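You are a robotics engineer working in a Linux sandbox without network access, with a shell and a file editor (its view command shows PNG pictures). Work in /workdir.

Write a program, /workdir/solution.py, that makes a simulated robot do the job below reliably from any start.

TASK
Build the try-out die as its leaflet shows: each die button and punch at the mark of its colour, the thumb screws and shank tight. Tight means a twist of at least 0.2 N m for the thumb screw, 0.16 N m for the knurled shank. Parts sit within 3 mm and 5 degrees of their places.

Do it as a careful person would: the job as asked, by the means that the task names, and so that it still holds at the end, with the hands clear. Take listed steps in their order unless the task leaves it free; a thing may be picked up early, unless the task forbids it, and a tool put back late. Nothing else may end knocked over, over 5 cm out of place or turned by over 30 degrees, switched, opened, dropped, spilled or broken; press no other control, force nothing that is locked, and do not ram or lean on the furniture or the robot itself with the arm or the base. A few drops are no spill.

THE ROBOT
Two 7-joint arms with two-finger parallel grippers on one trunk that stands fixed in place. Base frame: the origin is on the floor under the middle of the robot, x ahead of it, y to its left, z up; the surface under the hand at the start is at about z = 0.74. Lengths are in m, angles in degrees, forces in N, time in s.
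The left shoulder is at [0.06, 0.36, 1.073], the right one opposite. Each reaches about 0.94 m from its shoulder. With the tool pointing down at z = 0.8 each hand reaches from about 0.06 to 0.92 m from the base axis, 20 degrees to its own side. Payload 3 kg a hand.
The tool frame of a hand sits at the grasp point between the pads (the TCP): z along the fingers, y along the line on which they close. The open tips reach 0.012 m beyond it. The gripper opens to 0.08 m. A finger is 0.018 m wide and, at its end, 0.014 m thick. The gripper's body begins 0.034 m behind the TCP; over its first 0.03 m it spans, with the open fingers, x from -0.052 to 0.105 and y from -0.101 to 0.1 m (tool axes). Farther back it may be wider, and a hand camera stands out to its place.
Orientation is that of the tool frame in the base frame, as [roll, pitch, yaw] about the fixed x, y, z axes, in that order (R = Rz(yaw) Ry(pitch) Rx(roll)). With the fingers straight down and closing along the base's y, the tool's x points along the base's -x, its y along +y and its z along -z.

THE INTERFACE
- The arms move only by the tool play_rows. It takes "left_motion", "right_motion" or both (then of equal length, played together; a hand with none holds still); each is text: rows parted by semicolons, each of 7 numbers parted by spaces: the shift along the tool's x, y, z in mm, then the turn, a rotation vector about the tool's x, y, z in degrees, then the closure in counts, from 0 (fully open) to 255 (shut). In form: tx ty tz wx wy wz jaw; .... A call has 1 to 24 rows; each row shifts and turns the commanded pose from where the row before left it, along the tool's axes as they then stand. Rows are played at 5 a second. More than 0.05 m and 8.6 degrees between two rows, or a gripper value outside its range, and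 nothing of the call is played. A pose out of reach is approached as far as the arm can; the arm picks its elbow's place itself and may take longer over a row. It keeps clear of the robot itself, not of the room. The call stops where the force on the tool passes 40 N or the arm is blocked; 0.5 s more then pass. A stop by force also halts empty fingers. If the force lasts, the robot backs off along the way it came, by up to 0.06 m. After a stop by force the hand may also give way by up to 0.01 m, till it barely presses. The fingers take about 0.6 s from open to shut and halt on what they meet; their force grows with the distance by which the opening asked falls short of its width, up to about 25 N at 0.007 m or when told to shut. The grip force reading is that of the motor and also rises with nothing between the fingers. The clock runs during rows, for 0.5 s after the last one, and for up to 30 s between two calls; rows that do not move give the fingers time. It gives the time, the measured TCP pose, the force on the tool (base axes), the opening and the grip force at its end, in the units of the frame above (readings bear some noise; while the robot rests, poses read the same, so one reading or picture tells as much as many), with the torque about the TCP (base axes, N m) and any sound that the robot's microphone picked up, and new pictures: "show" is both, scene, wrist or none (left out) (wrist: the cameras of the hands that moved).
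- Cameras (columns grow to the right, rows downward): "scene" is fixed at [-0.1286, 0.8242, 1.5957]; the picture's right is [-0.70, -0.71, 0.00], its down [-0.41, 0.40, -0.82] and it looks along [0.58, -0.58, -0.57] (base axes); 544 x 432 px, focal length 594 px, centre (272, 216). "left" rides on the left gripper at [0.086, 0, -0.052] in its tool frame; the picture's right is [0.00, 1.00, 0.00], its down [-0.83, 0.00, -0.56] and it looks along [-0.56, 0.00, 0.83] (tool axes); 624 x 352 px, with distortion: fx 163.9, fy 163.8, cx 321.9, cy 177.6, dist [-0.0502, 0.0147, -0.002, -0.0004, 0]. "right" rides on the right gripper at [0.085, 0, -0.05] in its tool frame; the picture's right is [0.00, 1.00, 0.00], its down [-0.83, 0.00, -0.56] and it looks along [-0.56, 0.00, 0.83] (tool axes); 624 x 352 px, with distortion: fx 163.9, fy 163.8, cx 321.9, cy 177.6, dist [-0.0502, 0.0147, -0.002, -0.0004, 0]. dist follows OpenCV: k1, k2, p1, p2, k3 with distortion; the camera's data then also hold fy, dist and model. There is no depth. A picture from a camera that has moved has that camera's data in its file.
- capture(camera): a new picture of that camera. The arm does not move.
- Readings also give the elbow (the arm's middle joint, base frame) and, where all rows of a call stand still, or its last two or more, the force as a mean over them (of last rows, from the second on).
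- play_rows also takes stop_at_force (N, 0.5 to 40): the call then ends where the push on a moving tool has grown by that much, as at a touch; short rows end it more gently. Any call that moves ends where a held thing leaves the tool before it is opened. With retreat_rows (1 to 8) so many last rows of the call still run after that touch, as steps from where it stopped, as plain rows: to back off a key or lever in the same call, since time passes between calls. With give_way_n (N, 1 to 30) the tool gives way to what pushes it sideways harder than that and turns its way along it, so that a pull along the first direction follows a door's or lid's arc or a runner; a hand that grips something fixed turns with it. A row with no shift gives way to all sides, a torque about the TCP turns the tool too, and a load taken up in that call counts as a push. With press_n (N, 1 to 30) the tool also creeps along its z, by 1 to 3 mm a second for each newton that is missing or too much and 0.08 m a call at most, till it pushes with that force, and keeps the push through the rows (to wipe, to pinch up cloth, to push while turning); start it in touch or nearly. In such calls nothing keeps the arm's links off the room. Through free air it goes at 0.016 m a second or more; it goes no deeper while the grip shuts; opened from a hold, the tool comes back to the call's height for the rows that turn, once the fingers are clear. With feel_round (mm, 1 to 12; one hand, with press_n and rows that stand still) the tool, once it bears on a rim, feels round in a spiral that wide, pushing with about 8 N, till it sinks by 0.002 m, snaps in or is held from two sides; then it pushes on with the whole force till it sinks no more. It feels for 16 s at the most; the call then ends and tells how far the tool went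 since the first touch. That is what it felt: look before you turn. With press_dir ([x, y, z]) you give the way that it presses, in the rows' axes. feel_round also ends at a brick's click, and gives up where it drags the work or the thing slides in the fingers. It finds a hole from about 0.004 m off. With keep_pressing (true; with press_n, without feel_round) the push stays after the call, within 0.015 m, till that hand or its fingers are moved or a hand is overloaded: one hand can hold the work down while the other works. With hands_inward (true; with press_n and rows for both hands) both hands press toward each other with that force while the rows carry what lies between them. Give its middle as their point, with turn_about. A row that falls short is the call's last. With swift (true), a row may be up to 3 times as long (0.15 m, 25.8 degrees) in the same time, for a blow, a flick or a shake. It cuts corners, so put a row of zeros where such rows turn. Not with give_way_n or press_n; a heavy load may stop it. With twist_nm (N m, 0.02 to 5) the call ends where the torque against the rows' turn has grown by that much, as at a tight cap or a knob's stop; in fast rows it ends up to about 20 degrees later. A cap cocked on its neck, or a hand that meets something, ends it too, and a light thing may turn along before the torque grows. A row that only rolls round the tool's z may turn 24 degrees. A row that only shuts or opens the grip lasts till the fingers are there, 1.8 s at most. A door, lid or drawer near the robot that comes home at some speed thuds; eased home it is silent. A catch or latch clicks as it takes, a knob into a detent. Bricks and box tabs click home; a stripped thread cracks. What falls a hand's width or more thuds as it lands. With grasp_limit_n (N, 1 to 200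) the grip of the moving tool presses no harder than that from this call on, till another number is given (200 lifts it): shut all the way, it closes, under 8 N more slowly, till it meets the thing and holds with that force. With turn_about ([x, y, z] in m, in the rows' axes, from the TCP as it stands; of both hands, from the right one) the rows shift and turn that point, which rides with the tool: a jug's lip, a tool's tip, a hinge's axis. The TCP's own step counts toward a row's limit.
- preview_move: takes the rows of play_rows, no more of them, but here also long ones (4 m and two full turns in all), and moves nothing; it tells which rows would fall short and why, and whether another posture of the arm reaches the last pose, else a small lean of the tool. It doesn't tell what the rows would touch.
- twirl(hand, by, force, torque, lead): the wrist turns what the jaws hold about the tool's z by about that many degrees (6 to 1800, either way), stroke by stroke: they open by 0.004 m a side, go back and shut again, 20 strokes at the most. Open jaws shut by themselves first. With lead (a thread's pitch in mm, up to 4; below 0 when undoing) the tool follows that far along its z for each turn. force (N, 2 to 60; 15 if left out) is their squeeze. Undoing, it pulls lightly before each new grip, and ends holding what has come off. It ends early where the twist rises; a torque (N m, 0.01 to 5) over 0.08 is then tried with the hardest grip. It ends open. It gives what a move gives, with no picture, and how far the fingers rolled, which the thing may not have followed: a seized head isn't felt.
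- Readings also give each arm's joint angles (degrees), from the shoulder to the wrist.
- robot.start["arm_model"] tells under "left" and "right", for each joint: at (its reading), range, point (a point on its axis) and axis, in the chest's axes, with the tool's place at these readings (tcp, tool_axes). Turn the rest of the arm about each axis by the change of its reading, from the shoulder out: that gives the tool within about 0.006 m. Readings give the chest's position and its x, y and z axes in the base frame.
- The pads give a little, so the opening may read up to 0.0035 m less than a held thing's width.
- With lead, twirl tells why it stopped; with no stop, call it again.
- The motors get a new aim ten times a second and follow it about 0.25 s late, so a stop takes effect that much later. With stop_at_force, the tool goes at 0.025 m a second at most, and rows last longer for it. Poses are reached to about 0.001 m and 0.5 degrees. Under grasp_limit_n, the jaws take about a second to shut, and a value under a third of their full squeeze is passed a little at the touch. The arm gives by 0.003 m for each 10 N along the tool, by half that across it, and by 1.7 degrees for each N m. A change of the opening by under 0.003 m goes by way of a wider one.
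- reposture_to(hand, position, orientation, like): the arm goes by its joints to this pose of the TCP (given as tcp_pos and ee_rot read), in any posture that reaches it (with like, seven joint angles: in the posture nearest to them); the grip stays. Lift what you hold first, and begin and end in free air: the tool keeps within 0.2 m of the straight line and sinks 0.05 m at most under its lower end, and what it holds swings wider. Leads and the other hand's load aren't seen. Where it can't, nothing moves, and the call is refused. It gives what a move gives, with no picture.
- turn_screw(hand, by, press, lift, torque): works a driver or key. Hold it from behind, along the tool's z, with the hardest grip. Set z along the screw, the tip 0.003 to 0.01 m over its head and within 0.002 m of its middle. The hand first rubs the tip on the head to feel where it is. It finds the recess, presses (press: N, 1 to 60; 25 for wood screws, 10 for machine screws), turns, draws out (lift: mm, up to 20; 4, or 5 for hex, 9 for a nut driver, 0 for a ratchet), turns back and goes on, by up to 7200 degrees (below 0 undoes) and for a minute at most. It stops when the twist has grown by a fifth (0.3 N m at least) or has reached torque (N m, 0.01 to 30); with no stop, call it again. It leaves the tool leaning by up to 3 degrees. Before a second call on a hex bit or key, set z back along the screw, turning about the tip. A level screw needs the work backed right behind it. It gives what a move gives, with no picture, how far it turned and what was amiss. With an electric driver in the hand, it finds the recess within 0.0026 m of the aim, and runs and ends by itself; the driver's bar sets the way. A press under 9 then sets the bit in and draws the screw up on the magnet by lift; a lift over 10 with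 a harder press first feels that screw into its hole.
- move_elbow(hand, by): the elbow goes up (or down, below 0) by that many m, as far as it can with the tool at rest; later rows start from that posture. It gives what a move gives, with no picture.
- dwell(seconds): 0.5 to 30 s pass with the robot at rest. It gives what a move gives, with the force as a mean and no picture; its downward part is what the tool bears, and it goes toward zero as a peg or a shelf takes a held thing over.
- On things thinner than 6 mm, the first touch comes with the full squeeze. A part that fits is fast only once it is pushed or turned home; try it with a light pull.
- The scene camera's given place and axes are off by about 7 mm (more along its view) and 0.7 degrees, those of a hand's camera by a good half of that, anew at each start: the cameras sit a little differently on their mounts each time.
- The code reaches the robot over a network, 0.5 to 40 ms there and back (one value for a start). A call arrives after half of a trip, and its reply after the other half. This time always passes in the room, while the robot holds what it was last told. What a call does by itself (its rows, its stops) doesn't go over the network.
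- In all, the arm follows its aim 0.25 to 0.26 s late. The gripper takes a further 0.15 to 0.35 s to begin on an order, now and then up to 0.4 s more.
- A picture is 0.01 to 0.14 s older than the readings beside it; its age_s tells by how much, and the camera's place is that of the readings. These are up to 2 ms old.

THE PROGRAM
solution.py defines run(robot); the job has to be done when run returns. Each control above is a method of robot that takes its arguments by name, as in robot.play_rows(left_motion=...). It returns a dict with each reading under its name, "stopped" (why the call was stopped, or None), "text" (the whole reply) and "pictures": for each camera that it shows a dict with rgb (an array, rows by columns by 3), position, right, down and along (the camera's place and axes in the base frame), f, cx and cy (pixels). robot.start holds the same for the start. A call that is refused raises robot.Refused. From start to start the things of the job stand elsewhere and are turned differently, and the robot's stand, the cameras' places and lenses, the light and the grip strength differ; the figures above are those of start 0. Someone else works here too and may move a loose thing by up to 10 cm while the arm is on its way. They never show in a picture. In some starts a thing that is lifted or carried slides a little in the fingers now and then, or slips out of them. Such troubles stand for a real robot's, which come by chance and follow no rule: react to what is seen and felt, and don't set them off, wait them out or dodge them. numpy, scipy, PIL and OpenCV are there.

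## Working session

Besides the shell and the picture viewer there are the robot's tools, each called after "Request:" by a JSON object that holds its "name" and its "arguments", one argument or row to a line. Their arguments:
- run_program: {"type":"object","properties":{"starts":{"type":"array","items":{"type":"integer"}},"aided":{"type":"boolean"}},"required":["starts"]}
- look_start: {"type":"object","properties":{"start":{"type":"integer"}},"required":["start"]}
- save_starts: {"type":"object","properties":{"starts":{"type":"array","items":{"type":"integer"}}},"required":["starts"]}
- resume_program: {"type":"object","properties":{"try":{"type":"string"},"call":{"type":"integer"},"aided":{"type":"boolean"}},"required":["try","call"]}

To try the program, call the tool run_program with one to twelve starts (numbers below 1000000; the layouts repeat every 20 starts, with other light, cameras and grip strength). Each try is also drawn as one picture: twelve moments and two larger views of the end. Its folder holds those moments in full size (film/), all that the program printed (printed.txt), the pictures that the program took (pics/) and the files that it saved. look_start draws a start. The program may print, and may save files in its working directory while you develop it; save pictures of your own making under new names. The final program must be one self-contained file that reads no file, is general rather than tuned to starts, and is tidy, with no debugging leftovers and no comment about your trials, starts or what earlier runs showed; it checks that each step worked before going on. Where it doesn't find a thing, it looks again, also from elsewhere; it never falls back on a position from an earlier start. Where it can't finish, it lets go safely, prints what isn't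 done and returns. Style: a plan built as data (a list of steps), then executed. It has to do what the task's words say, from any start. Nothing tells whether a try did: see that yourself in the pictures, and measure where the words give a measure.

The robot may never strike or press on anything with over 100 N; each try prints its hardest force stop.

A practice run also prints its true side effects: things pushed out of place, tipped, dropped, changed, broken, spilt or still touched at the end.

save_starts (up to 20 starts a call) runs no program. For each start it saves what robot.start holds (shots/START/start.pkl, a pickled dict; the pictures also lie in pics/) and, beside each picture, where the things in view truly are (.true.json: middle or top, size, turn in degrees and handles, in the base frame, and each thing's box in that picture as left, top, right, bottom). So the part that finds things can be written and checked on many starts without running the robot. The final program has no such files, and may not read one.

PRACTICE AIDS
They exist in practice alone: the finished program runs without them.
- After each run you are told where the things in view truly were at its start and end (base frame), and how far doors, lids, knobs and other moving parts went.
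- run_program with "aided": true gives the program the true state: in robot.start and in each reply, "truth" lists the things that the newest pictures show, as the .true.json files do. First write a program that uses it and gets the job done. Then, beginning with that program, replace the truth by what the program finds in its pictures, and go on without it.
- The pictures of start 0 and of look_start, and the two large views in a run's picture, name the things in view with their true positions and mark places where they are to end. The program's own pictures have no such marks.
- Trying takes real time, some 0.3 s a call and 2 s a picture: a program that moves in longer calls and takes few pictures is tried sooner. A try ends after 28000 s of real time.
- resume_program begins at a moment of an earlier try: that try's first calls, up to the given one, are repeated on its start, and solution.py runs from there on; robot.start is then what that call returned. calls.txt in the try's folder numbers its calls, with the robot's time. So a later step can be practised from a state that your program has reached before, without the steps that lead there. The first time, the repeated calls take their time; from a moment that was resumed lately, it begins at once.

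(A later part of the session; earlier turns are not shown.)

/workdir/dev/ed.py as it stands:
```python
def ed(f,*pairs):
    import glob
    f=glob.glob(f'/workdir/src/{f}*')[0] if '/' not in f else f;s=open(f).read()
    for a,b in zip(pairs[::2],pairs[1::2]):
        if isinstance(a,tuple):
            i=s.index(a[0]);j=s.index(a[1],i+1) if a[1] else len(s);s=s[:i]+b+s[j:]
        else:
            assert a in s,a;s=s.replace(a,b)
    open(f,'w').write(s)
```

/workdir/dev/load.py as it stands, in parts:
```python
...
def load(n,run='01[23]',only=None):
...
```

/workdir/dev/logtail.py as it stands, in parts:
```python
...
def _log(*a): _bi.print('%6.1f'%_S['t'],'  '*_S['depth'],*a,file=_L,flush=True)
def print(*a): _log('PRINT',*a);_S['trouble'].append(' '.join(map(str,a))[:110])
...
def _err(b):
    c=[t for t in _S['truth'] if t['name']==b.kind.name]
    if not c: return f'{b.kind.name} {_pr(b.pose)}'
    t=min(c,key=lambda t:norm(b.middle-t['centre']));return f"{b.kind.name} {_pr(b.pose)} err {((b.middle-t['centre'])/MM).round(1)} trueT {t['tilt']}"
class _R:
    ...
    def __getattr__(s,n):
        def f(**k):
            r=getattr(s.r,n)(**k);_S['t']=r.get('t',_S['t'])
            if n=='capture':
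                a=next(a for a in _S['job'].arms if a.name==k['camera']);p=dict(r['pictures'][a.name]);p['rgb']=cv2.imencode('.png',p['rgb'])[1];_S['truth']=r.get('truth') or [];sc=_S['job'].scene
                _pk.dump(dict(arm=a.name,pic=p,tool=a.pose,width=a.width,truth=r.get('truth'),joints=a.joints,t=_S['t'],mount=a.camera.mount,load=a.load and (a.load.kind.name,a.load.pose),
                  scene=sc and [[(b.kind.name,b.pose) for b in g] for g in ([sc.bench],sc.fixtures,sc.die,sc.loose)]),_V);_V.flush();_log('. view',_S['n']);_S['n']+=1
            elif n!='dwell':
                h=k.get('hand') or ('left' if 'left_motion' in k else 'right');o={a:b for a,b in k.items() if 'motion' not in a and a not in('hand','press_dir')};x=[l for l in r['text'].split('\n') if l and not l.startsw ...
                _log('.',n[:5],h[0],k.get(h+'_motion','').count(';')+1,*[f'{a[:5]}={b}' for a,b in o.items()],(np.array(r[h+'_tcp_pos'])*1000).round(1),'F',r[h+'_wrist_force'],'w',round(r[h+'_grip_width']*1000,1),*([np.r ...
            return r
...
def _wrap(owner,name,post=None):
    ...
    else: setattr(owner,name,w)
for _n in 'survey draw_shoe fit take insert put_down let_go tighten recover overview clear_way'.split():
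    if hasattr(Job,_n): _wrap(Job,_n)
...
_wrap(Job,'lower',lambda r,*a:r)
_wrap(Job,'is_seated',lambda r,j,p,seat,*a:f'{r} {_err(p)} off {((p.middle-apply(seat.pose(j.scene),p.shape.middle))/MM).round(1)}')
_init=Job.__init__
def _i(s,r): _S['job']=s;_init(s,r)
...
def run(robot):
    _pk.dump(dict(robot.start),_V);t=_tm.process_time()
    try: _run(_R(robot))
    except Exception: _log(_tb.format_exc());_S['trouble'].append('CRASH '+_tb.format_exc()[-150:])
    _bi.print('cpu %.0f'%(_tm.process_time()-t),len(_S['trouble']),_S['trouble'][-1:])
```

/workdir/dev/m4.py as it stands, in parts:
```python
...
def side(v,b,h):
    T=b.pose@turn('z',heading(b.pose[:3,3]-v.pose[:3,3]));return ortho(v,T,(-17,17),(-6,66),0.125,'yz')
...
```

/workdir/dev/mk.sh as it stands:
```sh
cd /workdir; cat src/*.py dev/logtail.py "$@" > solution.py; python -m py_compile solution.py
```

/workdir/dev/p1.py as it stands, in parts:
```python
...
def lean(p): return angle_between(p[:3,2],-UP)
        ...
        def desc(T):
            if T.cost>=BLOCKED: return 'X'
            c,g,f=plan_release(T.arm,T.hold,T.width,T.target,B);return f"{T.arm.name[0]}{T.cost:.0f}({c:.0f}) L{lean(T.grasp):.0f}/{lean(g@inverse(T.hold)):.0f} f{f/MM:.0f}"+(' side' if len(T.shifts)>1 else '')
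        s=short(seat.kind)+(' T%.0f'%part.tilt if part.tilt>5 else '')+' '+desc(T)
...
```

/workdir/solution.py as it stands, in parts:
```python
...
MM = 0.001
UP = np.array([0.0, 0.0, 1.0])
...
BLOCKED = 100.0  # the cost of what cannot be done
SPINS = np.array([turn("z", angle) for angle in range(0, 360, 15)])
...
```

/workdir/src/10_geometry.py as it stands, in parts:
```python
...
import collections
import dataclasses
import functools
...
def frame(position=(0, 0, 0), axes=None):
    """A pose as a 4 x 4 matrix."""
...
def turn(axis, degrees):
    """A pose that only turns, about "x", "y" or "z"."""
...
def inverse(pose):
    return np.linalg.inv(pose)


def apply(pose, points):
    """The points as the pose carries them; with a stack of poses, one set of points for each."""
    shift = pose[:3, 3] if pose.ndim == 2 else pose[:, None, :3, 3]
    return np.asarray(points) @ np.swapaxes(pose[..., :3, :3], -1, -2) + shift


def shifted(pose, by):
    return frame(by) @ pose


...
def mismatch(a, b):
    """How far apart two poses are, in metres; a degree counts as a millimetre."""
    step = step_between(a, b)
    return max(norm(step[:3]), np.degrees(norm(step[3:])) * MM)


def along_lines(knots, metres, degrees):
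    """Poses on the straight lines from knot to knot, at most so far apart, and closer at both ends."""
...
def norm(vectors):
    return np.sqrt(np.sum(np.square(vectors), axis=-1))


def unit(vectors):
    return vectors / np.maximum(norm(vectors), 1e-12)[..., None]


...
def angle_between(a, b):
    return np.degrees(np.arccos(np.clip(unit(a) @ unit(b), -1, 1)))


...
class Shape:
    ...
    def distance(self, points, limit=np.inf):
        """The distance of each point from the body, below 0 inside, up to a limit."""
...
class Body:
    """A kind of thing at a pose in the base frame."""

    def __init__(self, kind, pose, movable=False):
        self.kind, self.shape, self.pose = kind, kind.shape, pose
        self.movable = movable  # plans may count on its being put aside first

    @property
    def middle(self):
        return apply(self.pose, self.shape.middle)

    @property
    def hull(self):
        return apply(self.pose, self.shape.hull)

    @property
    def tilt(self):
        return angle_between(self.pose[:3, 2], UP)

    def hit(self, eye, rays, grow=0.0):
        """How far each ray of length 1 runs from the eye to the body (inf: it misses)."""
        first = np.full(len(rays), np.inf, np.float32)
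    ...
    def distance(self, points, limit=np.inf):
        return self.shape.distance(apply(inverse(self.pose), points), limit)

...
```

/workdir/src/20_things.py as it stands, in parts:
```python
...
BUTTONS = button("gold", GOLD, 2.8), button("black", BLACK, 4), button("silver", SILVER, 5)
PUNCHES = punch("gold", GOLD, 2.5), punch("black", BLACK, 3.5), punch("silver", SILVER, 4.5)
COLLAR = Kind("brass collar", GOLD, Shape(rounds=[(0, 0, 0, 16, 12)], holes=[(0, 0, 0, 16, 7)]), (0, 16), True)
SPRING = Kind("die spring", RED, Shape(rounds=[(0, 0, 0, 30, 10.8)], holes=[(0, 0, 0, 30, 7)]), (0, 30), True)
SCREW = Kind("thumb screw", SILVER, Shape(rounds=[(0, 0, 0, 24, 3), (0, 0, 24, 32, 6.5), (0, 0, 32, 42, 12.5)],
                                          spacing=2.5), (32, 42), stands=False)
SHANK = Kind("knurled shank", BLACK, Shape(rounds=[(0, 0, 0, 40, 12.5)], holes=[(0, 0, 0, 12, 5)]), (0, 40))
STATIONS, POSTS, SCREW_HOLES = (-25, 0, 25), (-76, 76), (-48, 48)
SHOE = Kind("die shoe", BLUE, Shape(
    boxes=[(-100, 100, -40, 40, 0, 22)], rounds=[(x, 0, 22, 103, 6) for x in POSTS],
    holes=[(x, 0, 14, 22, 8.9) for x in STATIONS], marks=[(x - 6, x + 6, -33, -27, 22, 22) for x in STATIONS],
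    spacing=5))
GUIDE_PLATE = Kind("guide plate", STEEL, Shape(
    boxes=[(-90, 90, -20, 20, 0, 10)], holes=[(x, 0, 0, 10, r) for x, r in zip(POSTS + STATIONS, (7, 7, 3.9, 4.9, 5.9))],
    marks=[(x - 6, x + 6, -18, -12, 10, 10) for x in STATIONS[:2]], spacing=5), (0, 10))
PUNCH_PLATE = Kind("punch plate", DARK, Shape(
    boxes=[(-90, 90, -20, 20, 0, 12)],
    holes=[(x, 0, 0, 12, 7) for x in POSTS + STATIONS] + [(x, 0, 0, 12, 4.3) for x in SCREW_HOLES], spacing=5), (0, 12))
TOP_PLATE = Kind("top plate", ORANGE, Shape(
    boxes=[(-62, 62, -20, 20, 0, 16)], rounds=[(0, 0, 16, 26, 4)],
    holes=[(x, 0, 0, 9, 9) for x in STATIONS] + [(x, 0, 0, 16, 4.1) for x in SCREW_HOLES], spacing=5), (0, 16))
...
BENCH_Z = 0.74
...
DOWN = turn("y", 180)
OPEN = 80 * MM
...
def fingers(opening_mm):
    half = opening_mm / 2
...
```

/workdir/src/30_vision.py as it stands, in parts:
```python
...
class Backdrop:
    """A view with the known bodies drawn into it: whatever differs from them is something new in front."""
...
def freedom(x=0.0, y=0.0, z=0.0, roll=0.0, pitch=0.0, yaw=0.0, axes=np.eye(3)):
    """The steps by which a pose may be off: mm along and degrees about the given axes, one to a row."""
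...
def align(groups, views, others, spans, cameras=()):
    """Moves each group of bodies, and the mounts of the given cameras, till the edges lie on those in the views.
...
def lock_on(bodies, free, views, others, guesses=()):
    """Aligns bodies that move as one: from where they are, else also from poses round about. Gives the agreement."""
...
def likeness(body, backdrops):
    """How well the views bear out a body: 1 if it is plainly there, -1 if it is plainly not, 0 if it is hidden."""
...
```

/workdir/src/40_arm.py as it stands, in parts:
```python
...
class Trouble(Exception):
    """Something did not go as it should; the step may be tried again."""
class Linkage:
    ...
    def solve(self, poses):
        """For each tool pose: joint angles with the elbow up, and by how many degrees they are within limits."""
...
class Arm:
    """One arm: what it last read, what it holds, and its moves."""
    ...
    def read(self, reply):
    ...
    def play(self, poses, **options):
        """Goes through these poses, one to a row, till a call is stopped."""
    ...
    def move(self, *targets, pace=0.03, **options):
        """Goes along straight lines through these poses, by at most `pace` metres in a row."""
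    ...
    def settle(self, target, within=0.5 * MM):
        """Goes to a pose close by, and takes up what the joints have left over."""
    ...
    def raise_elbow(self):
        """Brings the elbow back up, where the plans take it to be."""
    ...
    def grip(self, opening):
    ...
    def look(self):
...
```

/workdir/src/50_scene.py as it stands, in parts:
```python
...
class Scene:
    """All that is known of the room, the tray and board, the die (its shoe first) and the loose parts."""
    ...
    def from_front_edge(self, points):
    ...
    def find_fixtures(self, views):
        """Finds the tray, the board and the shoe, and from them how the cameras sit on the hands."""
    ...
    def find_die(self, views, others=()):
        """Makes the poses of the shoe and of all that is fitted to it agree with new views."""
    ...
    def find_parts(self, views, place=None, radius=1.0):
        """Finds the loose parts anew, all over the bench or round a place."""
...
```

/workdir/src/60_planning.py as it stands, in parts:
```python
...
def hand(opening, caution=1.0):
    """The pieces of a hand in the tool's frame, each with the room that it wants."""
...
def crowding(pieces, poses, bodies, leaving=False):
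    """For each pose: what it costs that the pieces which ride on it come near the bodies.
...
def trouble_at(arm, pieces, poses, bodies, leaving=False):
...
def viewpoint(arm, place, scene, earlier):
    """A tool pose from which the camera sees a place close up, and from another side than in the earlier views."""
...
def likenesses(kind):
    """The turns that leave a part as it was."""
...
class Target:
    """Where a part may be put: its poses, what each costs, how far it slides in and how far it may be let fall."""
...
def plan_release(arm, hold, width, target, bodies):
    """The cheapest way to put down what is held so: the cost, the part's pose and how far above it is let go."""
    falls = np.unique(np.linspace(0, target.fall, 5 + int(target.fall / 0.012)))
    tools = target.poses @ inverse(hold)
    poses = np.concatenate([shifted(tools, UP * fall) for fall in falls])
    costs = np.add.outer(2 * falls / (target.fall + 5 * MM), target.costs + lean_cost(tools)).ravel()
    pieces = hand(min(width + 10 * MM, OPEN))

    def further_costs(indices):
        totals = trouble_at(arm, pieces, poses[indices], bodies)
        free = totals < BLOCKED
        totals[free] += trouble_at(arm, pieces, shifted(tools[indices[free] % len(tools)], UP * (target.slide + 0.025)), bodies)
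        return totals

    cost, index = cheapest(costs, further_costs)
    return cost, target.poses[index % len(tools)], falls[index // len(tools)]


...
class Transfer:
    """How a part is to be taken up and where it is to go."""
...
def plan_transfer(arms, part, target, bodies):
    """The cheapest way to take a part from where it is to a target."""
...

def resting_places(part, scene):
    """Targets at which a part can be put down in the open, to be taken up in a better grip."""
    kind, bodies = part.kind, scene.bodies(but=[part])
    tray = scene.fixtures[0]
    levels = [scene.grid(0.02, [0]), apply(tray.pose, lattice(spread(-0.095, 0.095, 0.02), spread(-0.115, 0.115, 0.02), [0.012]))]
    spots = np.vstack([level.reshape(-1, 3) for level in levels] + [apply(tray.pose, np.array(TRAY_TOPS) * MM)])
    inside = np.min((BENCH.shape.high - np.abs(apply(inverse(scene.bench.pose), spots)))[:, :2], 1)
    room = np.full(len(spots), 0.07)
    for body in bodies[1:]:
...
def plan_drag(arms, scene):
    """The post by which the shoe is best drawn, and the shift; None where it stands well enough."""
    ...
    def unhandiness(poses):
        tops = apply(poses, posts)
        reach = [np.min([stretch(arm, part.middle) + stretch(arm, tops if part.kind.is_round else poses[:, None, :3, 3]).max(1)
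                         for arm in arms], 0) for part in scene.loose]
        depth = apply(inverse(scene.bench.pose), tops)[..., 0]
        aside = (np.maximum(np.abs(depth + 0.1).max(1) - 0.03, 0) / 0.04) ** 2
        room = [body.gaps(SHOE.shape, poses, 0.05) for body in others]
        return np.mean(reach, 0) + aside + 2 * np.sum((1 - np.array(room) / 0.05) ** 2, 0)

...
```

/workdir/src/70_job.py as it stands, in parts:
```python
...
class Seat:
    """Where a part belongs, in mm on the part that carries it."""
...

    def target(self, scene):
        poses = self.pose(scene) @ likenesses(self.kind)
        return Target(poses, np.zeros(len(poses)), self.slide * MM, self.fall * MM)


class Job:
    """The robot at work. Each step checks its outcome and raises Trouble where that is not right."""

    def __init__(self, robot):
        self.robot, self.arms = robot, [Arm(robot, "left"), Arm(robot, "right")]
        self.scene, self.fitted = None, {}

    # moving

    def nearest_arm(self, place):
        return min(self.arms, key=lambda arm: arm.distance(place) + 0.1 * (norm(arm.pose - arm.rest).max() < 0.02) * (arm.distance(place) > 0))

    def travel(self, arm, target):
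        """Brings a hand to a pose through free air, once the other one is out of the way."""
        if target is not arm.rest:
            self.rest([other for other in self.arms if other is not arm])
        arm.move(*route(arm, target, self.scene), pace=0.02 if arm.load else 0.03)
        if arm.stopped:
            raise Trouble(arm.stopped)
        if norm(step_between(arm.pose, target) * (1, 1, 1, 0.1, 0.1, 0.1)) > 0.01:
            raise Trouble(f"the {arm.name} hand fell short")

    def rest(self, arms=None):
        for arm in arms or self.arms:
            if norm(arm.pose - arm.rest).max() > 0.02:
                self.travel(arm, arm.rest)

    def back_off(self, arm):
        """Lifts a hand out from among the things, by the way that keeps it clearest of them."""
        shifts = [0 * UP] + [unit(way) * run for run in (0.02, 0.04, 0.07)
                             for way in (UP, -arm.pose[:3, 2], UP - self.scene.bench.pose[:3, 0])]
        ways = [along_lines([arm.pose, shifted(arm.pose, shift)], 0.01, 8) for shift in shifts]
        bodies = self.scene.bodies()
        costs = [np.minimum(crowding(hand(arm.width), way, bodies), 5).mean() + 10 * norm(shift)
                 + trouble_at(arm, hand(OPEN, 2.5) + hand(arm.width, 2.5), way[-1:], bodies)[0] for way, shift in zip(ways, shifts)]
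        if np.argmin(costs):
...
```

```bash
cd /workdir; export OMP_NUM_THREADS=1; PYTHONPATH=dev python - <<'E'
from ed import ed
ed('60',"""        depth = apply(inverse(scene.bench.pose), tops)[..., 0]
        aside = (np.maximum(np.abs(depth + 0.1).max(1) - 0.03, 0) / 0.04) ** 2
""","""        aside = (np.maximum(np.abs(scene.from_front_edge(tops) - 0.12).max(1) - 0.025, 0) / 0.025) ** 2
""")
ed('70',('    def target(self',None),'''    def target(self, scene):
        poses = self.pose(scene) @ likenesses(self.kind)
        return Target(poses, np.zeros(len(poses)), self.slide * MM, self.fall * MM)

    def holds(self, part, scene):
        """Whether that part sits here, the right way round."""
        pose = self.pose(scene)
        turned = min(angle_between(part.pose[:3, 0], way[:3, 0]) for way in pose @ likenesses(self.kind))
        off = part.middle - apply(pose, part.shape.middle)
        off[2] -= np.clip(off[2], -self.thread * MM, 0)
        return norm(off) < 2.8 * MM and part.tilt < (10 if self.thread else 4.5) and (self.kind.is_round or turned < 3)


class Job:
    """The robot at work. Each step checks its outcome and raises Trouble where that is not right."""

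    def __init__(self, robot):
        self.robot, self.arms = robot, [Arm(robot, "left"), Arm(robot, "right")]
        self.scene = None
        self.fitted = {}    # the part in each seat
        self.origin = None  # where the part in the hand came from

    # moving

    def travel(self, arm, target):
        """Brings a hand to a pose through free air, once the other one is out of the way."""
        if target is not arm.rest:
            self.rest([other for other in self.arms if other is not arm])
        arm.move(*route(arm, target, self.scene), pace=0.012 if arm.load else 0.03)
        if arm.stopped:
            raise Trouble(arm.stopped)
        arm.raise_elbow()
        if mismatch(arm.pose, target) > 8 * MM:
            raise Trouble(f"the {arm.name} hand fell short")

    def rest(self, arms=None):
        for arm in arms or self.arms:
            if not arm.at_rest:
                self.travel(arm, arm.rest)

    def back_off(self, arm):
        """Lifts a hand out from among the things, by the way that keeps it clearest of them."""
        directions = UP, -arm.pose[:3, 2], UP - arm.pose[:3, 2], UP - self.scene.bench.pose[:3, 0]
        shifts = [0 * UP] + [unit(direction) * run for run in (0.02, 0.04, 0.07, 0.11) for direction in directions]
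        ways = [np.array([arm.pose, *along_lines([arm.pose, shifted(arm.pose, shift)], 8 * MM, 8)]) for shift in shifts]
        bodies = self.scene.bodies()
        costs = [np.minimum(crowding(hand(arm.width), way, bodies, True)[1:], 15).sum() / 3 + 20 * norm(shift)
                 for way, shift in zip(ways, shifts)]
        costs += trouble_at(arm, hand(OPEN, 2.5) + hand(arm.width, 2.5), np.array([way[-1] for way in ways]), bodies)
        if np.argmin(costs) and not arm.at_rest:
            arm.play(ways[np.argmin(costs)][1:])

    # looking

    def overview(self, scatter=0.0):
        """Pictures of the whole bench, from over its front edge and from over its middle."""
        bench, views = self.scene.bench.pose, []
        stations = [((-0.21, y, 0.21), yaw) for y, yaw in zip(np.arange(-0.5, 0.51, 0.2), itertools.cycle((-25, 25)))]
        stations += [((0, y, 0.23), -90 if y > 0.05 else 90) for y in np.arange(0.58, -0.5, -0.145)]
        shift = DICE.uniform(-scatter, scatter, 3) * (0.5, 1, 0.2)
        for arm in self.arms:
            arm.grip(OPEN)
            for place, yaw in stations:
                eye = apply(bench, place + shift)
                if arm is min(self.arms, key=lambda arm: arm.distance(eye)):
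                    poses = np.array([frame(eye, bench[:3, :3]) @ turn("z", angle) for angle in (yaw, -yaw, 0)])
                    poses = poses @ DOWN @ frame(-arm.camera.mount[:3, 3])
                    for pose in poses[trouble_at(arm, hand(OPEN, 2.5), poses, self.scene.bodies()) < 3][:1]:
                        self.travel(arm, pose)
                        views.append(arm.look())
        return views

    def look_at(self, place, count=3):
        """Close views of a place, each from another side."""
        arm, views = min(self.arms, key=lambda arm: max(arm.distance(place), 0.7) + 0.08 * arm.at_rest), []
        arm.grip(OPEN)
        for _ in range(count):
            self.travel(arm, viewpoint(arm, place, self.scene, views))
            views.append(arm.look())
        return views

    def survey(self):
        self.scene = Scene([arm.look() for arm in self.arms])
        views = self.overview()
        self.scene.find_fixtures(views)
        self.scene.find_parts(views)

    def inspect(self, kind, near):
        """The loose part of this kind that is nearest to a place, just seen close up, and the views of it."""
        scene = self.scene
        for _ in range(4):
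            if all(part.kind is not kind for part in scene.loose):
                views = self.overview(0.07)
                scene.find_die(views)
                scene.find_parts(views)
            known = [part for part in scene.loose if part.kind is kind]
            if not known:
                break
            expected = min(known, key=lambda part: norm(part.middle - near))
            views = self.look_at(expected.sight)
            if scene.die[0].distance(expected.middle) < 0.1 and norm((expected.middle - scene.die[0].middle)[:2]) < 0.11:
                scene.find_die(views)
            scene.find_parts(views, expected.middle, 0.12)
            for part in sorted(scene.loose, key=lambda part: norm(part.middle - expected.middle)):
                if part.kind is kind and part not in known and norm(part.middle - expected.middle) < 0.04:
                    return part, views
            scene.loose = [part for part in scene.loose if part is not expected]
        raise Trouble(f"no {kind.name} is to be seen")

    # handling

    def take(self, part, views, transfer):
        """Grips a part, after a last look at it, and lifts it."""
        arm, scene = transfer.arm, self.scene
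        arm.grip(transfer.opening)
        self.travel(arm, shifted(transfer.grasp, transfer.shifts[-1]))
        view, before = arm.look(), part.middle
        if likeness(part, [Backdrop(view, scene.bodies(but=[part]))]) < -0.05:
            raise Trouble(f"the {part.kind.name} is no longer where it was")
        align([([part], freedom(1, 1))], [*views, view, view], scene.bodies(), (2, 1.5))
        grasp = shifted(transfer.grasp, part.middle - before)
        way = [shifted(grasp, shift) for shift in transfer.shifts]
        arm.settle(way[-1], 1.2 * MM)
        arm.move(*way[-2::-1], grasp, pace=5 * MM, stop_at_force=8)
        if not arm.stopped:
            arm.settle(grasp, 0.8 * MM)
        if mismatch(arm.pose, grasp) > 3 * MM:
            raise Trouble(f"something is in the way of the fingers at the {part.kind.name}")
        arm.grip(0)
        if not -3.5 * MM < arm.width - transfer.width < 2 * MM:
            arm.grip(transfer.opening)
            raise Trouble(f"the fingers did not close on the {part.kind.name}")
        offset = (inverse(arm.pose) @ grasp)[:3, 3] * (1, 0, 1)
        arm.load, self.origin = Body(part.kind, shifted(transfer.hold, offset)), part.pose
        scene.loose.remove(part)
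        arm.move(*way, pace=4 * MM)
        if arm.stopped:
            raise Trouble(arm.stopped)
        self.check_load(arm)

    def check_load(self, arm):
        """Looks how the part sits in the fingers. Gives the view."""
        view = arm.look()
        held = Body(arm.load.kind, arm.pose @ arm.load.pose)
        lock_on([held], freedom(1, 0.2, 1, 0.3, 2, 0.2, arm.pose[:3, :3]), [view], [])
        arm.load.pose = inverse(arm.pose) @ held.pose
        return view

    def lower(self, arm, goal, slide, fall):
        """Lowers the held part to a pose, feeling round where it meets a rim. Tells whether it got there."""
        tool = goal @ inverse(arm.load.pose)
        arm.settle(shifted(tool, UP * (slide + 3 * MM)))
        for attempt in range(4):
            if attempt:
                arm.play([arm.pose] * 5, press_n=8, feel_round=4, press_dir=(-arm.pose[2, :3]).tolist())
            rest = arm.pose[2, 3] - tool[2, 3] - fall
            if rest > 0:
                arm.move(shifted(arm.pose, -UP * (rest + 0.5 * MM)), pace=2 * MM, give_way_n=2, stop_at_force=10)
            if arm.pose[2, 3] - tool[2, 3] - fall < 2 * MM:
                return True
            if not slide:
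                break
        return False

    def let_go(self, arm, goal):
        """Opens the fingers a little and lifts them off the part, which is then expected at that pose."""
        part, arm.load = Body(arm.load.kind, arm.pose @ arm.load.pose), None
        arm.grip(min(arm.width + 10 * MM, OPEN))
        self.scene.loose.append(part)
        self.back_off(arm)
        part.pose = goal

    def put(self, arm, find_target):
        """Brings the held part to a target, which may shift as the die is seen better, and lets it go there."""
        scene, name = self.scene, arm.load.kind.name
        for _ in range(3):
            target = find_target()
            cost, index, fall = plan_release(arm, arm.load.pose, arm.width, target, scene.bodies())
            if cost >= BLOCKED:
                raise Trouble(f"there is no room to put the {name} down as it is held")
            self.travel(arm, shifted(target.poses[index] @ inverse(arm.load.pose), UP * (target.slide + 0.015)))
            view = self.check_load(arm)
            if norm((target.poses[index] - scene.die[0].pose)[:2, 3]) < 0.08:
                scene.find_die([view], [Body(arm.load.kind, arm.pose @ arm.load.pose)])
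            goal = find_target().poses[index]
            if mismatch(shifted(goal, UP * (target.slide + 0.015)), arm.pose @ arm.load.pose) < 8 * MM:
                if self.lower(arm, goal, target.slide, fall) or not target.slide:
                    return self.let_go(arm, goal)
                arm.move(shifted(arm.pose, UP * (view.tool - arm.pose)[2, 3]), pace=4 * MM, give_way_n=2)
        raise Trouble(f"the {name} does not go in")

    def advance(self, part, views, seat=None):
        """Takes a part to its seat, else to where it can be gripped better, else puts aside what is in its way."""
        scene, bodies = self.scene, self.scene.bodies(but=[part])
        goals = [(0, seat.target(scene))] * bool(seat) if seat else []
        goals += [(7, target) for target in resting_places(part, scene)]
        transfer = plan_best(self.arms, part, goals, bodies)
        if transfer.cost < BLOCKED:
            self.take(part, views, transfer)
            if seat and transfer.target is goals[0][1]:
                return self.put(transfer.arm, lambda: seat.target(scene))
            return self.put(transfer.arm, lambda: transfer.target)
        raise Trouble(f"the {part.kind.name} cannot be gripped")

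    # the steps

    def draw_shoe(self):
        """Draws the shoe by its posts to where the hands that bring the parts reach it well."""
        scene, shoe = self.scene, self.scene.die[0]
        for _ in range(3):
            if not (drag := plan_drag(self.arms, scene)):
                return
            post, shift = drag
            grasps, bodies = shifted(SPINS @ DOWN, apply(shoe.pose, post + UP * 0.085)), scene.bodies(but=[shoe])
            costs = np.array([trouble_at(arm, hand(0.03, 2), grasps, bodies)
                              + trouble_at(arm, hand(0.03, 2), shifted(grasps, shift), bodies)
                              + np.abs(grasps[:, :3, 0] @ unit(shift)) + norm(grasps[:, :3, 0] - arm.pose[:3, 0]) / 5
                              for arm in self.arms])
            if costs.min() >= BLOCKED:
                return
            arm, grasp = self.arms[costs.min(1).argmin()], grasps[costs.min(0).argmin()]
            self.travel(arm, shifted(grasp, UP * 0.05))
            scene.find_die([arm.look()])
            top = apply(shoe.pose, post + UP * 0.085)
            if norm(top - grasp[:3, 3]) < 5 * MM:
                arm.grip(0.03)
                arm.move(frame(top, grasp[:3, :3]), pace=5 * MM, stop_at_force=10)
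                arm.grip(0)
                if arm.width > 8 * MM:
                    arm.move(*(shifted(arm.pose, by) for by in (UP * 4 * MM, UP * 4 * MM + shift, shift)), pace=5 * MM)
                    shoe.pose = shifted(shoe.pose, (arm.pose[:3, 3] - top) * (1, 1, 0))
                arm.grip(0.03)
                arm.move(shifted(arm.pose, UP * 0.06), pace=0.01)
            scene.find_die(self.look_at(shoe.pose[:3, 3] + UP * 0.08, 2))

    def fit(self, seat):
        """Goes on till a part is seen to sit in its seat."""
        scene = self.scene
        for _ in range(6):
            part, views = self.inspect(seat.kind, seat.pose(scene)[:3, 3])
            if seat.holds(part, scene):
                scene.loose.remove(part)
                scene.die.append(part)
                self.fitted[seat] = part
                return
            self.advance(part, views, seat)
        raise Trouble(f"the {seat.kind.name} does not come to sit in its place")

    def tighten(self, seat, lead, torque):
        """Twirls a threaded part in till it resists with that torque."""
        scene, part = self.scene, self.fitted[seat]
        top = apply(part.pose, UP * part.shape.high[2])
        top[:2] = seat.pose(scene)[:2, 3]
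        grasps = shifted(SPINS @ DOWN, top + UP * (1 if part.kind is SCREW else -3) * MM)
        costs = np.array([trouble_at(arm, hand(0.036), grasps, scene.bodies()) + np.abs(arm.linkage.solve(grasps)[0][:, 6] + 45) / 60
                          + 10 * arm.distance(part.middle) for arm in self.arms])
        arm, grasp = self.arms[costs.min(1).argmin()], grasps[costs.min(0).argmin()]
        self.travel(arm, shifted(grasp, UP * 0.03))
        arm.grip(0.036)
        arm.settle(grasp)
        for _ in range(4):
            reply = arm.read(self.robot.twirl(hand=arm.name, by=1080, force=15, torque=torque, lead=lead))
            if arm.stopped:
                break
        arm.opening = arm.width
        self.back_off(arm)
        self.look_at(top, 2)

    def recover(self):
        """Puts back what a hand still holds and gets the hands clear."""
        for arm in self.arms:
            if arm.load and arm.width > 4 * MM:
                poses = self.origin @ likenesses(arm.load.kind)
                with contextlib.suppress(Trouble, self.robot.Refused):
                    self.put(arm, lambda: Target(poses, np.zeros(len(poses)), 0.03, 2 * MM))
            if arm.load:
                pose = arm.pose @ arm.load.pose
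                self.let_go(arm, shifted(pose, UP * (BENCH_Z + 0.012 - pose[2, 3])))
            elif self.scene:
                self.back_off(arm)

    def attempt(self, step):
        for _ in range(5):
            try:
                step.action(self, *step.arguments)
                return True
            except (Trouble, self.robot.Refused) as trouble:
                print(f"{step.name}: {trouble}")
                self.recover()
        return False


Step = collections.namedtuple("Step", "name action arguments", defaults=[()])

SCREW_SEATS = [Seat(SCREW, TOP_PLATE, x, 0, 16, 6, 8) for x in SCREW_HOLES]
SHANK_SEAT = Seat(SHANK, TOP_PLATE, 0, 24, 2, 0, 8)
SEATS = [
    *(Seat(kind, SHOE, x, 14, 8, 4) for kind, x in zip(BUTTONS, STATIONS)),
    *(Seat(COLLAR, SHOE, x, 22, 82, 48) for x in POSTS),
    Seat(GUIDE_PLATE, SHOE, 0, 38, 66, 12),
    *(Seat(SPRING, SHOE, x, 48, 56, 20) for x in POSTS),
    Seat(PUNCH_PLATE, SHOE, 0, 78, 26, 2),
    *(Seat(kind, GUIDE_PLATE, x, 1, 51, 8) for kind, x in zip(PUNCHES, STATIONS)),
    Seat(TOP_PLATE, PUNCH_PLATE, 0, 12, 8, 2),
    *SCREW_SEATS,
]
PLAN = [
    Step("find the parts", Job.survey),
    Step("bring the die shoe within reach", Job.draw_shoe),
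    *(Step(f"fit the {seat.kind.name}", Job.fit, (seat,)) for seat in SEATS),
    *(Step("tighten the thumb screw", Job.tighten, (seat, 1.0, 0.3)) for seat in SCREW_SEATS),
    Step("fit the knurled shank", Job.fit, (SHANK_SEAT,)),
    Step("tighten the knurled shank", Job.tighten, (SHANK_SEAT, 1.25, 0.25)),
    Step("take the hands away", Job.rest),
]


def run(robot):
    job = Job(robot)
    for index, step in enumerate(PLAN):
        if not job.attempt(step):
            print("Not done: " + "; ".join(step.name for step in PLAN[index:-1]))
            job.attempt(PLAN[-1])
            return
    print("The die is built.")
''')
ed('10','import dataclasses','import contextlib\nimport dataclasses','''    @property
    def hull(self):''','''    @property
    def sight(self):
        """The point to look at."""
        return self.middle + UP * max(self.hull[:, 2].max() - self.middle[2] - 4 * MM, 0)

    @property
    def hull(self):''')
ed('60',"return cost, target.poses[index % len(tools)], falls","return cost, index % len(tools), falls","the cost, the part's pose and","the cost, which pose, and",
'def resting_places','''def plan_best(arms, part, goals, bodies):
    """The cheapest transfer to one of several targets, each given with what it costs in itself."""
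    best = Transfer()
    for extra, target in goals:
        if extra + 3 < best.cost:
            transfer = plan_transfer(arms, part, target, bodies)
            best = min(best, dataclasses.replace(transfer, cost=transfer.cost + extra), key=lambda option: option.cost)
    return best


def resting_places''')
ed('/workdir/dev/p1.py','lean(g@inverse','lean(T.target.poses[g]@inverse')
ed('/workdir/dev/logtail.py',"x=[l for l in r['text'].split('\\n') if l and not l.startswith(('t:','left_','right_','chest'))]","x=[l for l in r['text'].split('\\n') if l and not l.startswith(('t:','left_','right_','chest','left joints','right joints','stops so'))]",
"'survey draw_shoe fit take insert put_down let_go tighten recover overview clear_way'","'take put let_go recover overview clear_way'",
("_wrap(Job,'is_seated'","_init=Job"),'''_wrap(Seat,'holds',lambda r,seat,p,sc:f'{r} {_err(p)} off {((p.middle-apply(seat.pose(sc),p.shape.middle))/MM).round(1)}')
_wrap(None,'lock_on',lambda r,b,*a:'%s %.2f'%(b[0].kind.name,r))
def _state(a,**k):
    sc=_S['job'].scene;return dict(arm=a.name,tool=a.pose,width=a.width,opening=a.opening,joints=a.joints,t=_S['t'],load=a.load and (a.load.kind.name,a.load.pose),scene=sc and [[(b.kind.name,b.pose) for b in g] for g in ([sc.bench],sc.fixtures,sc.die,sc.loose)],**k)
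_route=route
def route(a,tg,sc):
    try: return _route(a,tg,sc)
    except Trouble: _pk.dump(_state(a,target=tg),_V);raise
_att=Job.attempt
def _a(s,step):
    _log('STEP',step.name,'cpu %.0f'%_tm.process_time());return _att(s,step)
Job.attempt=_a
''',"_S['trouble'][-1:])","[x[:60] for x in _S['trouble'][-2:]])")
E
cat > dev/cheat.py <<'E'


# ---- dev only: lean on the truth so that later steps can be practised
def _true(kind,near):
    c=[t for t in _S['truth'] if t['name']==kind.name];return min(c,key=lambda t:norm(near-t['centre'])) if c else None
_fp=Scene.find_parts
def _f(s,views,place=None,radius=1.):
    old=min(s.loose,key=lambda p:norm(p.middle-place)) if place is not None else None
    _fp(s,views,place,radius)
    if old is None or norm((old.middle-s.die[0].middle)[:2])>.08: return
    t=_true(old.kind,old.middle)
    if t and norm(old.middle-t['centre'])<.003 and not any(p.kind is old.kind and p is not old and norm(p.middle-t['centre'])<.0018 and p.tilt<4 for p in s.loose):
        _log('CHEAT',[_err(p) for p in s.loose if norm(p.middle-old.middle)<.05]);s.loose=[p for p in s.loose if norm(p.middle-old.middle)>.03]+[Body(old.kind,old.pose if old.tilt<90 else old.pose@likenesses(old.kind)[24])]
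    for p in list(s.loose):
        t=_true(p.kind,p.middle)
        if norm((p.middle-s.die[0].middle)[:2])<.1 and s.die[0].distance(p.middle*(1,1,0)+UP*.75)<0 and p.kind is not old.kind and not(t and norm(p.middle-t['centre'])<.02): _log('CHEAT ghost',_err(p));s.loose.remove(p)
Scene.find_parts=_f
E
sh dev/mk.sh dev/cheat.py
```

```text
(no output)
```

Request:
{"name": "run_program", "arguments": {
  "starts": [40,24,32,35],
  "aided": true
}}

```text
start 40: the program ran to its end; ended at 2149 s after 1013 calls; force stops 3, the hardest at 49 N; side effects: none; picture: runs/015_start40/film.png
truly, at the start (base frame, m): die shoe middle [0.613, -0.175, 0.792], turned 69.0 degrees; gold die button middle [0.528, 0.245, 0.75], turned -138.0 degrees; gold punch middle [0.773, 0.246, 0.769], turned -100.0 degrees; black die button middle [0.57, 0.338, 0.762], turned -105.0 degrees; black punch middle [0.779, 0.194, 0.769], turned -143.0 degrees; silver die button middle [0.572, 0.263, 0.762], turned -90.0 degrees; silver punch middle [0.747, 0.357, 0.782], turned -30.0 degrees; brass collar middle [0.643, 0.227, 0.76], turned -167.0 degrees; die spring middle [0.668, 0.006, 0.755], turned 134.0 degrees; brass collar middle [0.609, 0.351, 0.76], turned 70.0 degrees; die spring middle [0.768, 0.145, 0.755], turned 83.0 degrees; guide plate middle [0.757, -0.443, 0.767], turned -90.0 degrees; punch plate middle [0.613, -0.442, 0.768], turned -90.0 degrees; top plate middle [0.685, -0.443, 0.775], turned -90.0 degrees; thumb screw middle [0.631, 0.148, 0.775], turned -90.0 degrees; thumb screw middle [0.671, 0.084, 0.761], turned -78.0 degrees
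truly, at the end (base frame, m): die shoe middle [0.589, -0.047, 0.792], turned 90.0 degrees; black punch middle [0.589, -0.047, 0.81], turned 124.0 degrees; silver punch middle [0.589, -0.022, 0.809], turned -167.0 degrees; die spring middle [0.59, -0.123, 0.803], turned -43.0 degrees; brass collar middle [0.588, 0.029, 0.77], turned 93.0 degrees; die spring middle [0.589, 0.028, 0.803], turned 136.0 degrees; guide plate middle [0.589, -0.047, 0.783], turned 90.0 degrees; punch plate middle [0.589, -0.047, 0.824], turned -90.0 degrees; top plate middle [0.589, -0.047, 0.843], turned -90.0 degrees; thumb screw middle [0.589, 0.001, 0.843], turned -106.0 degrees; thumb screw middle [0.59, -0.095, 0.843], turned -126.0 degrees; knurled shank middle [0.589, -0.047, 0.869], turned 65.0 degrees
cpu 295 8 ['Not done: fit the knurled shank; tighten the knurled shank', 'take the hands away: the right hand fell short']

start 24: the program ran to its end; ended at 894 s after 479 calls; force stops 0; side effects: none; picture: runs/015_start24/film.png
truly, at the start (base frame, m): die shoe middle [0.601, -0.172, 0.792], turned 91.0 degrees; gold die button middle [0.528, 0.191, 0.75], turned -30.0 degrees; gold punch middle [0.782, 0.278, 0.769], turned -111.0 degrees; black die button middle [0.544, 0.334, 0.75], turned -139.0 degrees; black punch middle [0.77, 0.235, 0.769], turned -38.0 degrees; silver die button middle [0.611, 0.288, 0.762], turned 170.0 degrees; silver punch middle [0.715, 0.39, 0.769], turned 87.0 degrees; brass collar middle [0.785, 0.382, 0.748], turned 148.0 degrees; die spring middle [0.812, 0.195, 0.755], turned -73.0 degrees; brass collar middle [0.686, -0.001, 0.748], turned -133.0 degrees; die spring middle [0.599, 0.047, 0.755], turned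 -26.0 degrees; guide plate middle [0.727, -0.438, 0.767], turned -90.0 degrees; punch plate middle [0.583, -0.438, 0.768], turned -90.0 degrees; top plate middle [0.655, -0.438, 0.775], turned -90.0 degrees; thumb screw middle [0.65, 0.103, 0.761], turned 106.0 degrees; thumb screw middle [0.683, 0.17, 0.773], turned 180.0 degrees
truly, at the end (base frame, m): 
cpu 211 6 ['fit the silver die button: no silver die button is to be see', 'Not done: fit the silver die button; fit the brass collar; f']

start 32: the program ran to its end; ended at 997 s after 529 calls; force stops 0; side effects: none; picture: runs/015_start32/film.png
truly, at the start (base frame, m): die shoe middle [0.61, -0.135, 0.792], turned -64.0 degrees; gold die button middle [0.544, 0.191, 0.75], turned -31.0 degrees; gold punch middle [0.801, 0.27, 0.769], turned 64.0 degrees; black die button middle [0.606, 0.37, 0.75], turned -89.0 degrees; black punch middle [0.768, 0.215, 0.769], turned 13.0 degrees; silver die button middle [0.583, 0.288, 0.762], turned -90.0 degrees; silver punch middle [0.763, 0.344, 0.769], turned -156.0 degrees; brass collar middle [0.571, 0.413, 0.748], turned 124.0 degrees; die spring middle [0.827, 0.325, 0.755], turned 106.0 degrees; brass collar middle [0.617, 0.274, 0.76], turned -172.0 degrees; die spring middle [0.632, 0.031, 0.755], turned -47.0 degrees; guide plate middle [0.761, -0.442, 0.767], turned -87.0 degrees; punch plate middle [0.618, -0.45, 0.768], turned -87.0 degrees; top plate middle [0.689, -0.446, 0.775], turned -87.0 degrees; thumb screw middle [0.631, 0.148, 0.775], turned -90.0 degrees; thumb screw middle [0.679, 0.148, 0.775], turned -90.0 degrees
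truly, at the end (base frame, m): die shoe middle [0.604, -0.11, 0.792], turned -97.0 degrees; gold die button middle [0.607, -0.085, 0.764], turned -104.0 degrees; gold punch middle [0.801, 0.27, 0.769], turned 64.0 degrees; black die button middle [0.604, -0.11, 0.764], turned 119.0 degrees; black punch middle [0.768, 0.215, 0.769], turned 13.0 degrees; silver die button middle [0.601, -0.135, 0.764], turned -34.0 degrees; silver punch middle [0.763, 0.344, 0.769], turned -156.0 degrees; brass collar middle [0.594, -0.186, 0.77], turned 143.0 degrees; die spring middle [0.827, 0.325, 0.755], turned 106.0 degrees; brass collar middle [0.615, -0.035, 0.77], turned 157.0 degrees; die spring middle [0.632, 0.031, 0.755], turned -47.0 degrees; guide plate middle [0.575, -0.079, 0.767], turned -99.0 degrees; punch plate middle [0.618, -0.45, 0.768], turned -87.0 degrees; top plate middle [0.689, -0.446, 0.775], turned -87.0 degrees; thumb screw middle [0.631, 0.148, 0.775], turned -90.0 degrees; thumb screw middle [0.679, 0.148, 0.775], turned -90.0 degrees
cpu 156 6 ['fit the guide plate: no guide plate is to be seen', 'Not done: fit the guide plate; fit the die spring; fit the d']

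start 35: the program ran to its end; ended at 1629 s after 929 calls; force stops 0; side effects: none; picture: runs/015_start35/film.png
truly, at the start (base frame, m): die shoe middle [0.615, -0.047, 0.792], turned -33.0 degrees; gold die button middle [0.536, 0.301, 0.75], turned -139.0 degrees; gold punch middle [0.783, 0.302, 0.769], turned 129.0 degrees; black die button middle [0.609, 0.471, 0.75], turned -133.0 degrees; black punch middle [0.785, 0.234, 0.769], turned -33.0 degrees; silver die button middle [0.562, 0.339, 0.762], turned -115.0 degrees; silver punch middle [0.794, 0.386, 0.769], turned 15.0 degrees; brass collar middle [0.62, 0.094, 0.748], turned -170.0 degrees; die spring middle [0.829, 0.359, 0.755], turned -74.0 degrees; brass collar middle [0.584, 0.153, 0.748], turned 99.0 degrees; die spring middle [0.689, 0.438, 0.755], turned -36.0 degrees; guide plate middle [0.727, -0.403, 0.767], turned -97.0 degrees; punch plate middle [0.584, -0.386, 0.768], turned -97.0 degrees; top plate middle [0.655, -0.395, 0.775], turned -97.0 degrees; thumb screw middle [0.638, 0.165, 0.761], turned -111.0 degrees; thumb screw middle [0.695, 0.178, 0.773], turned 65.0 degrees
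truly, at the end (base frame, m): die shoe middle [0.597, -0.055, 0.792], turned -93.0 degrees; gold punch middle [0.783, 0.302, 0.769], turned 129.0 degrees; black punch middle [0.785, 0.234, 0.769], turned -33.0 degrees; silver punch middle [0.794, 0.386, 0.769], turned 15.0 degrees; brass collar middle [0.593, -0.131, 0.77], turned -20.0 degrees; die spring middle [0.601, 0.02, 0.803], turned -136.0 degrees; brass collar middle [0.601, 0.022, 0.77], turned 103.0 degrees; die spring middle [0.593, -0.131, 0.803], turned 13.0 degrees; guide plate middle [0.597, -0.055, 0.783], turned -93.0 degrees; punch plate middle [0.542, -0.065, 0.758], turned 87.0 degrees; top plate middle [0.655, -0.395, 0.775], turned -97.0 degrees; thumb screw middle [0.638, 0.165, 0.761], turned -111.0 degrees; thumb screw middle [0.695, 0.165, 0.754], turned -14.0 degrees; knurled shank middle [0.65, 0.276, 0.772], turned 93.0 degrees; plate board middle [0.655, -0.395, 0.751], turned -97.0 degrees
cpu 305 9 ['fit the punch plate: the die shoe is not in sight', 'Not done: fit the punch plate; fit the gold punch; fit the b']
```

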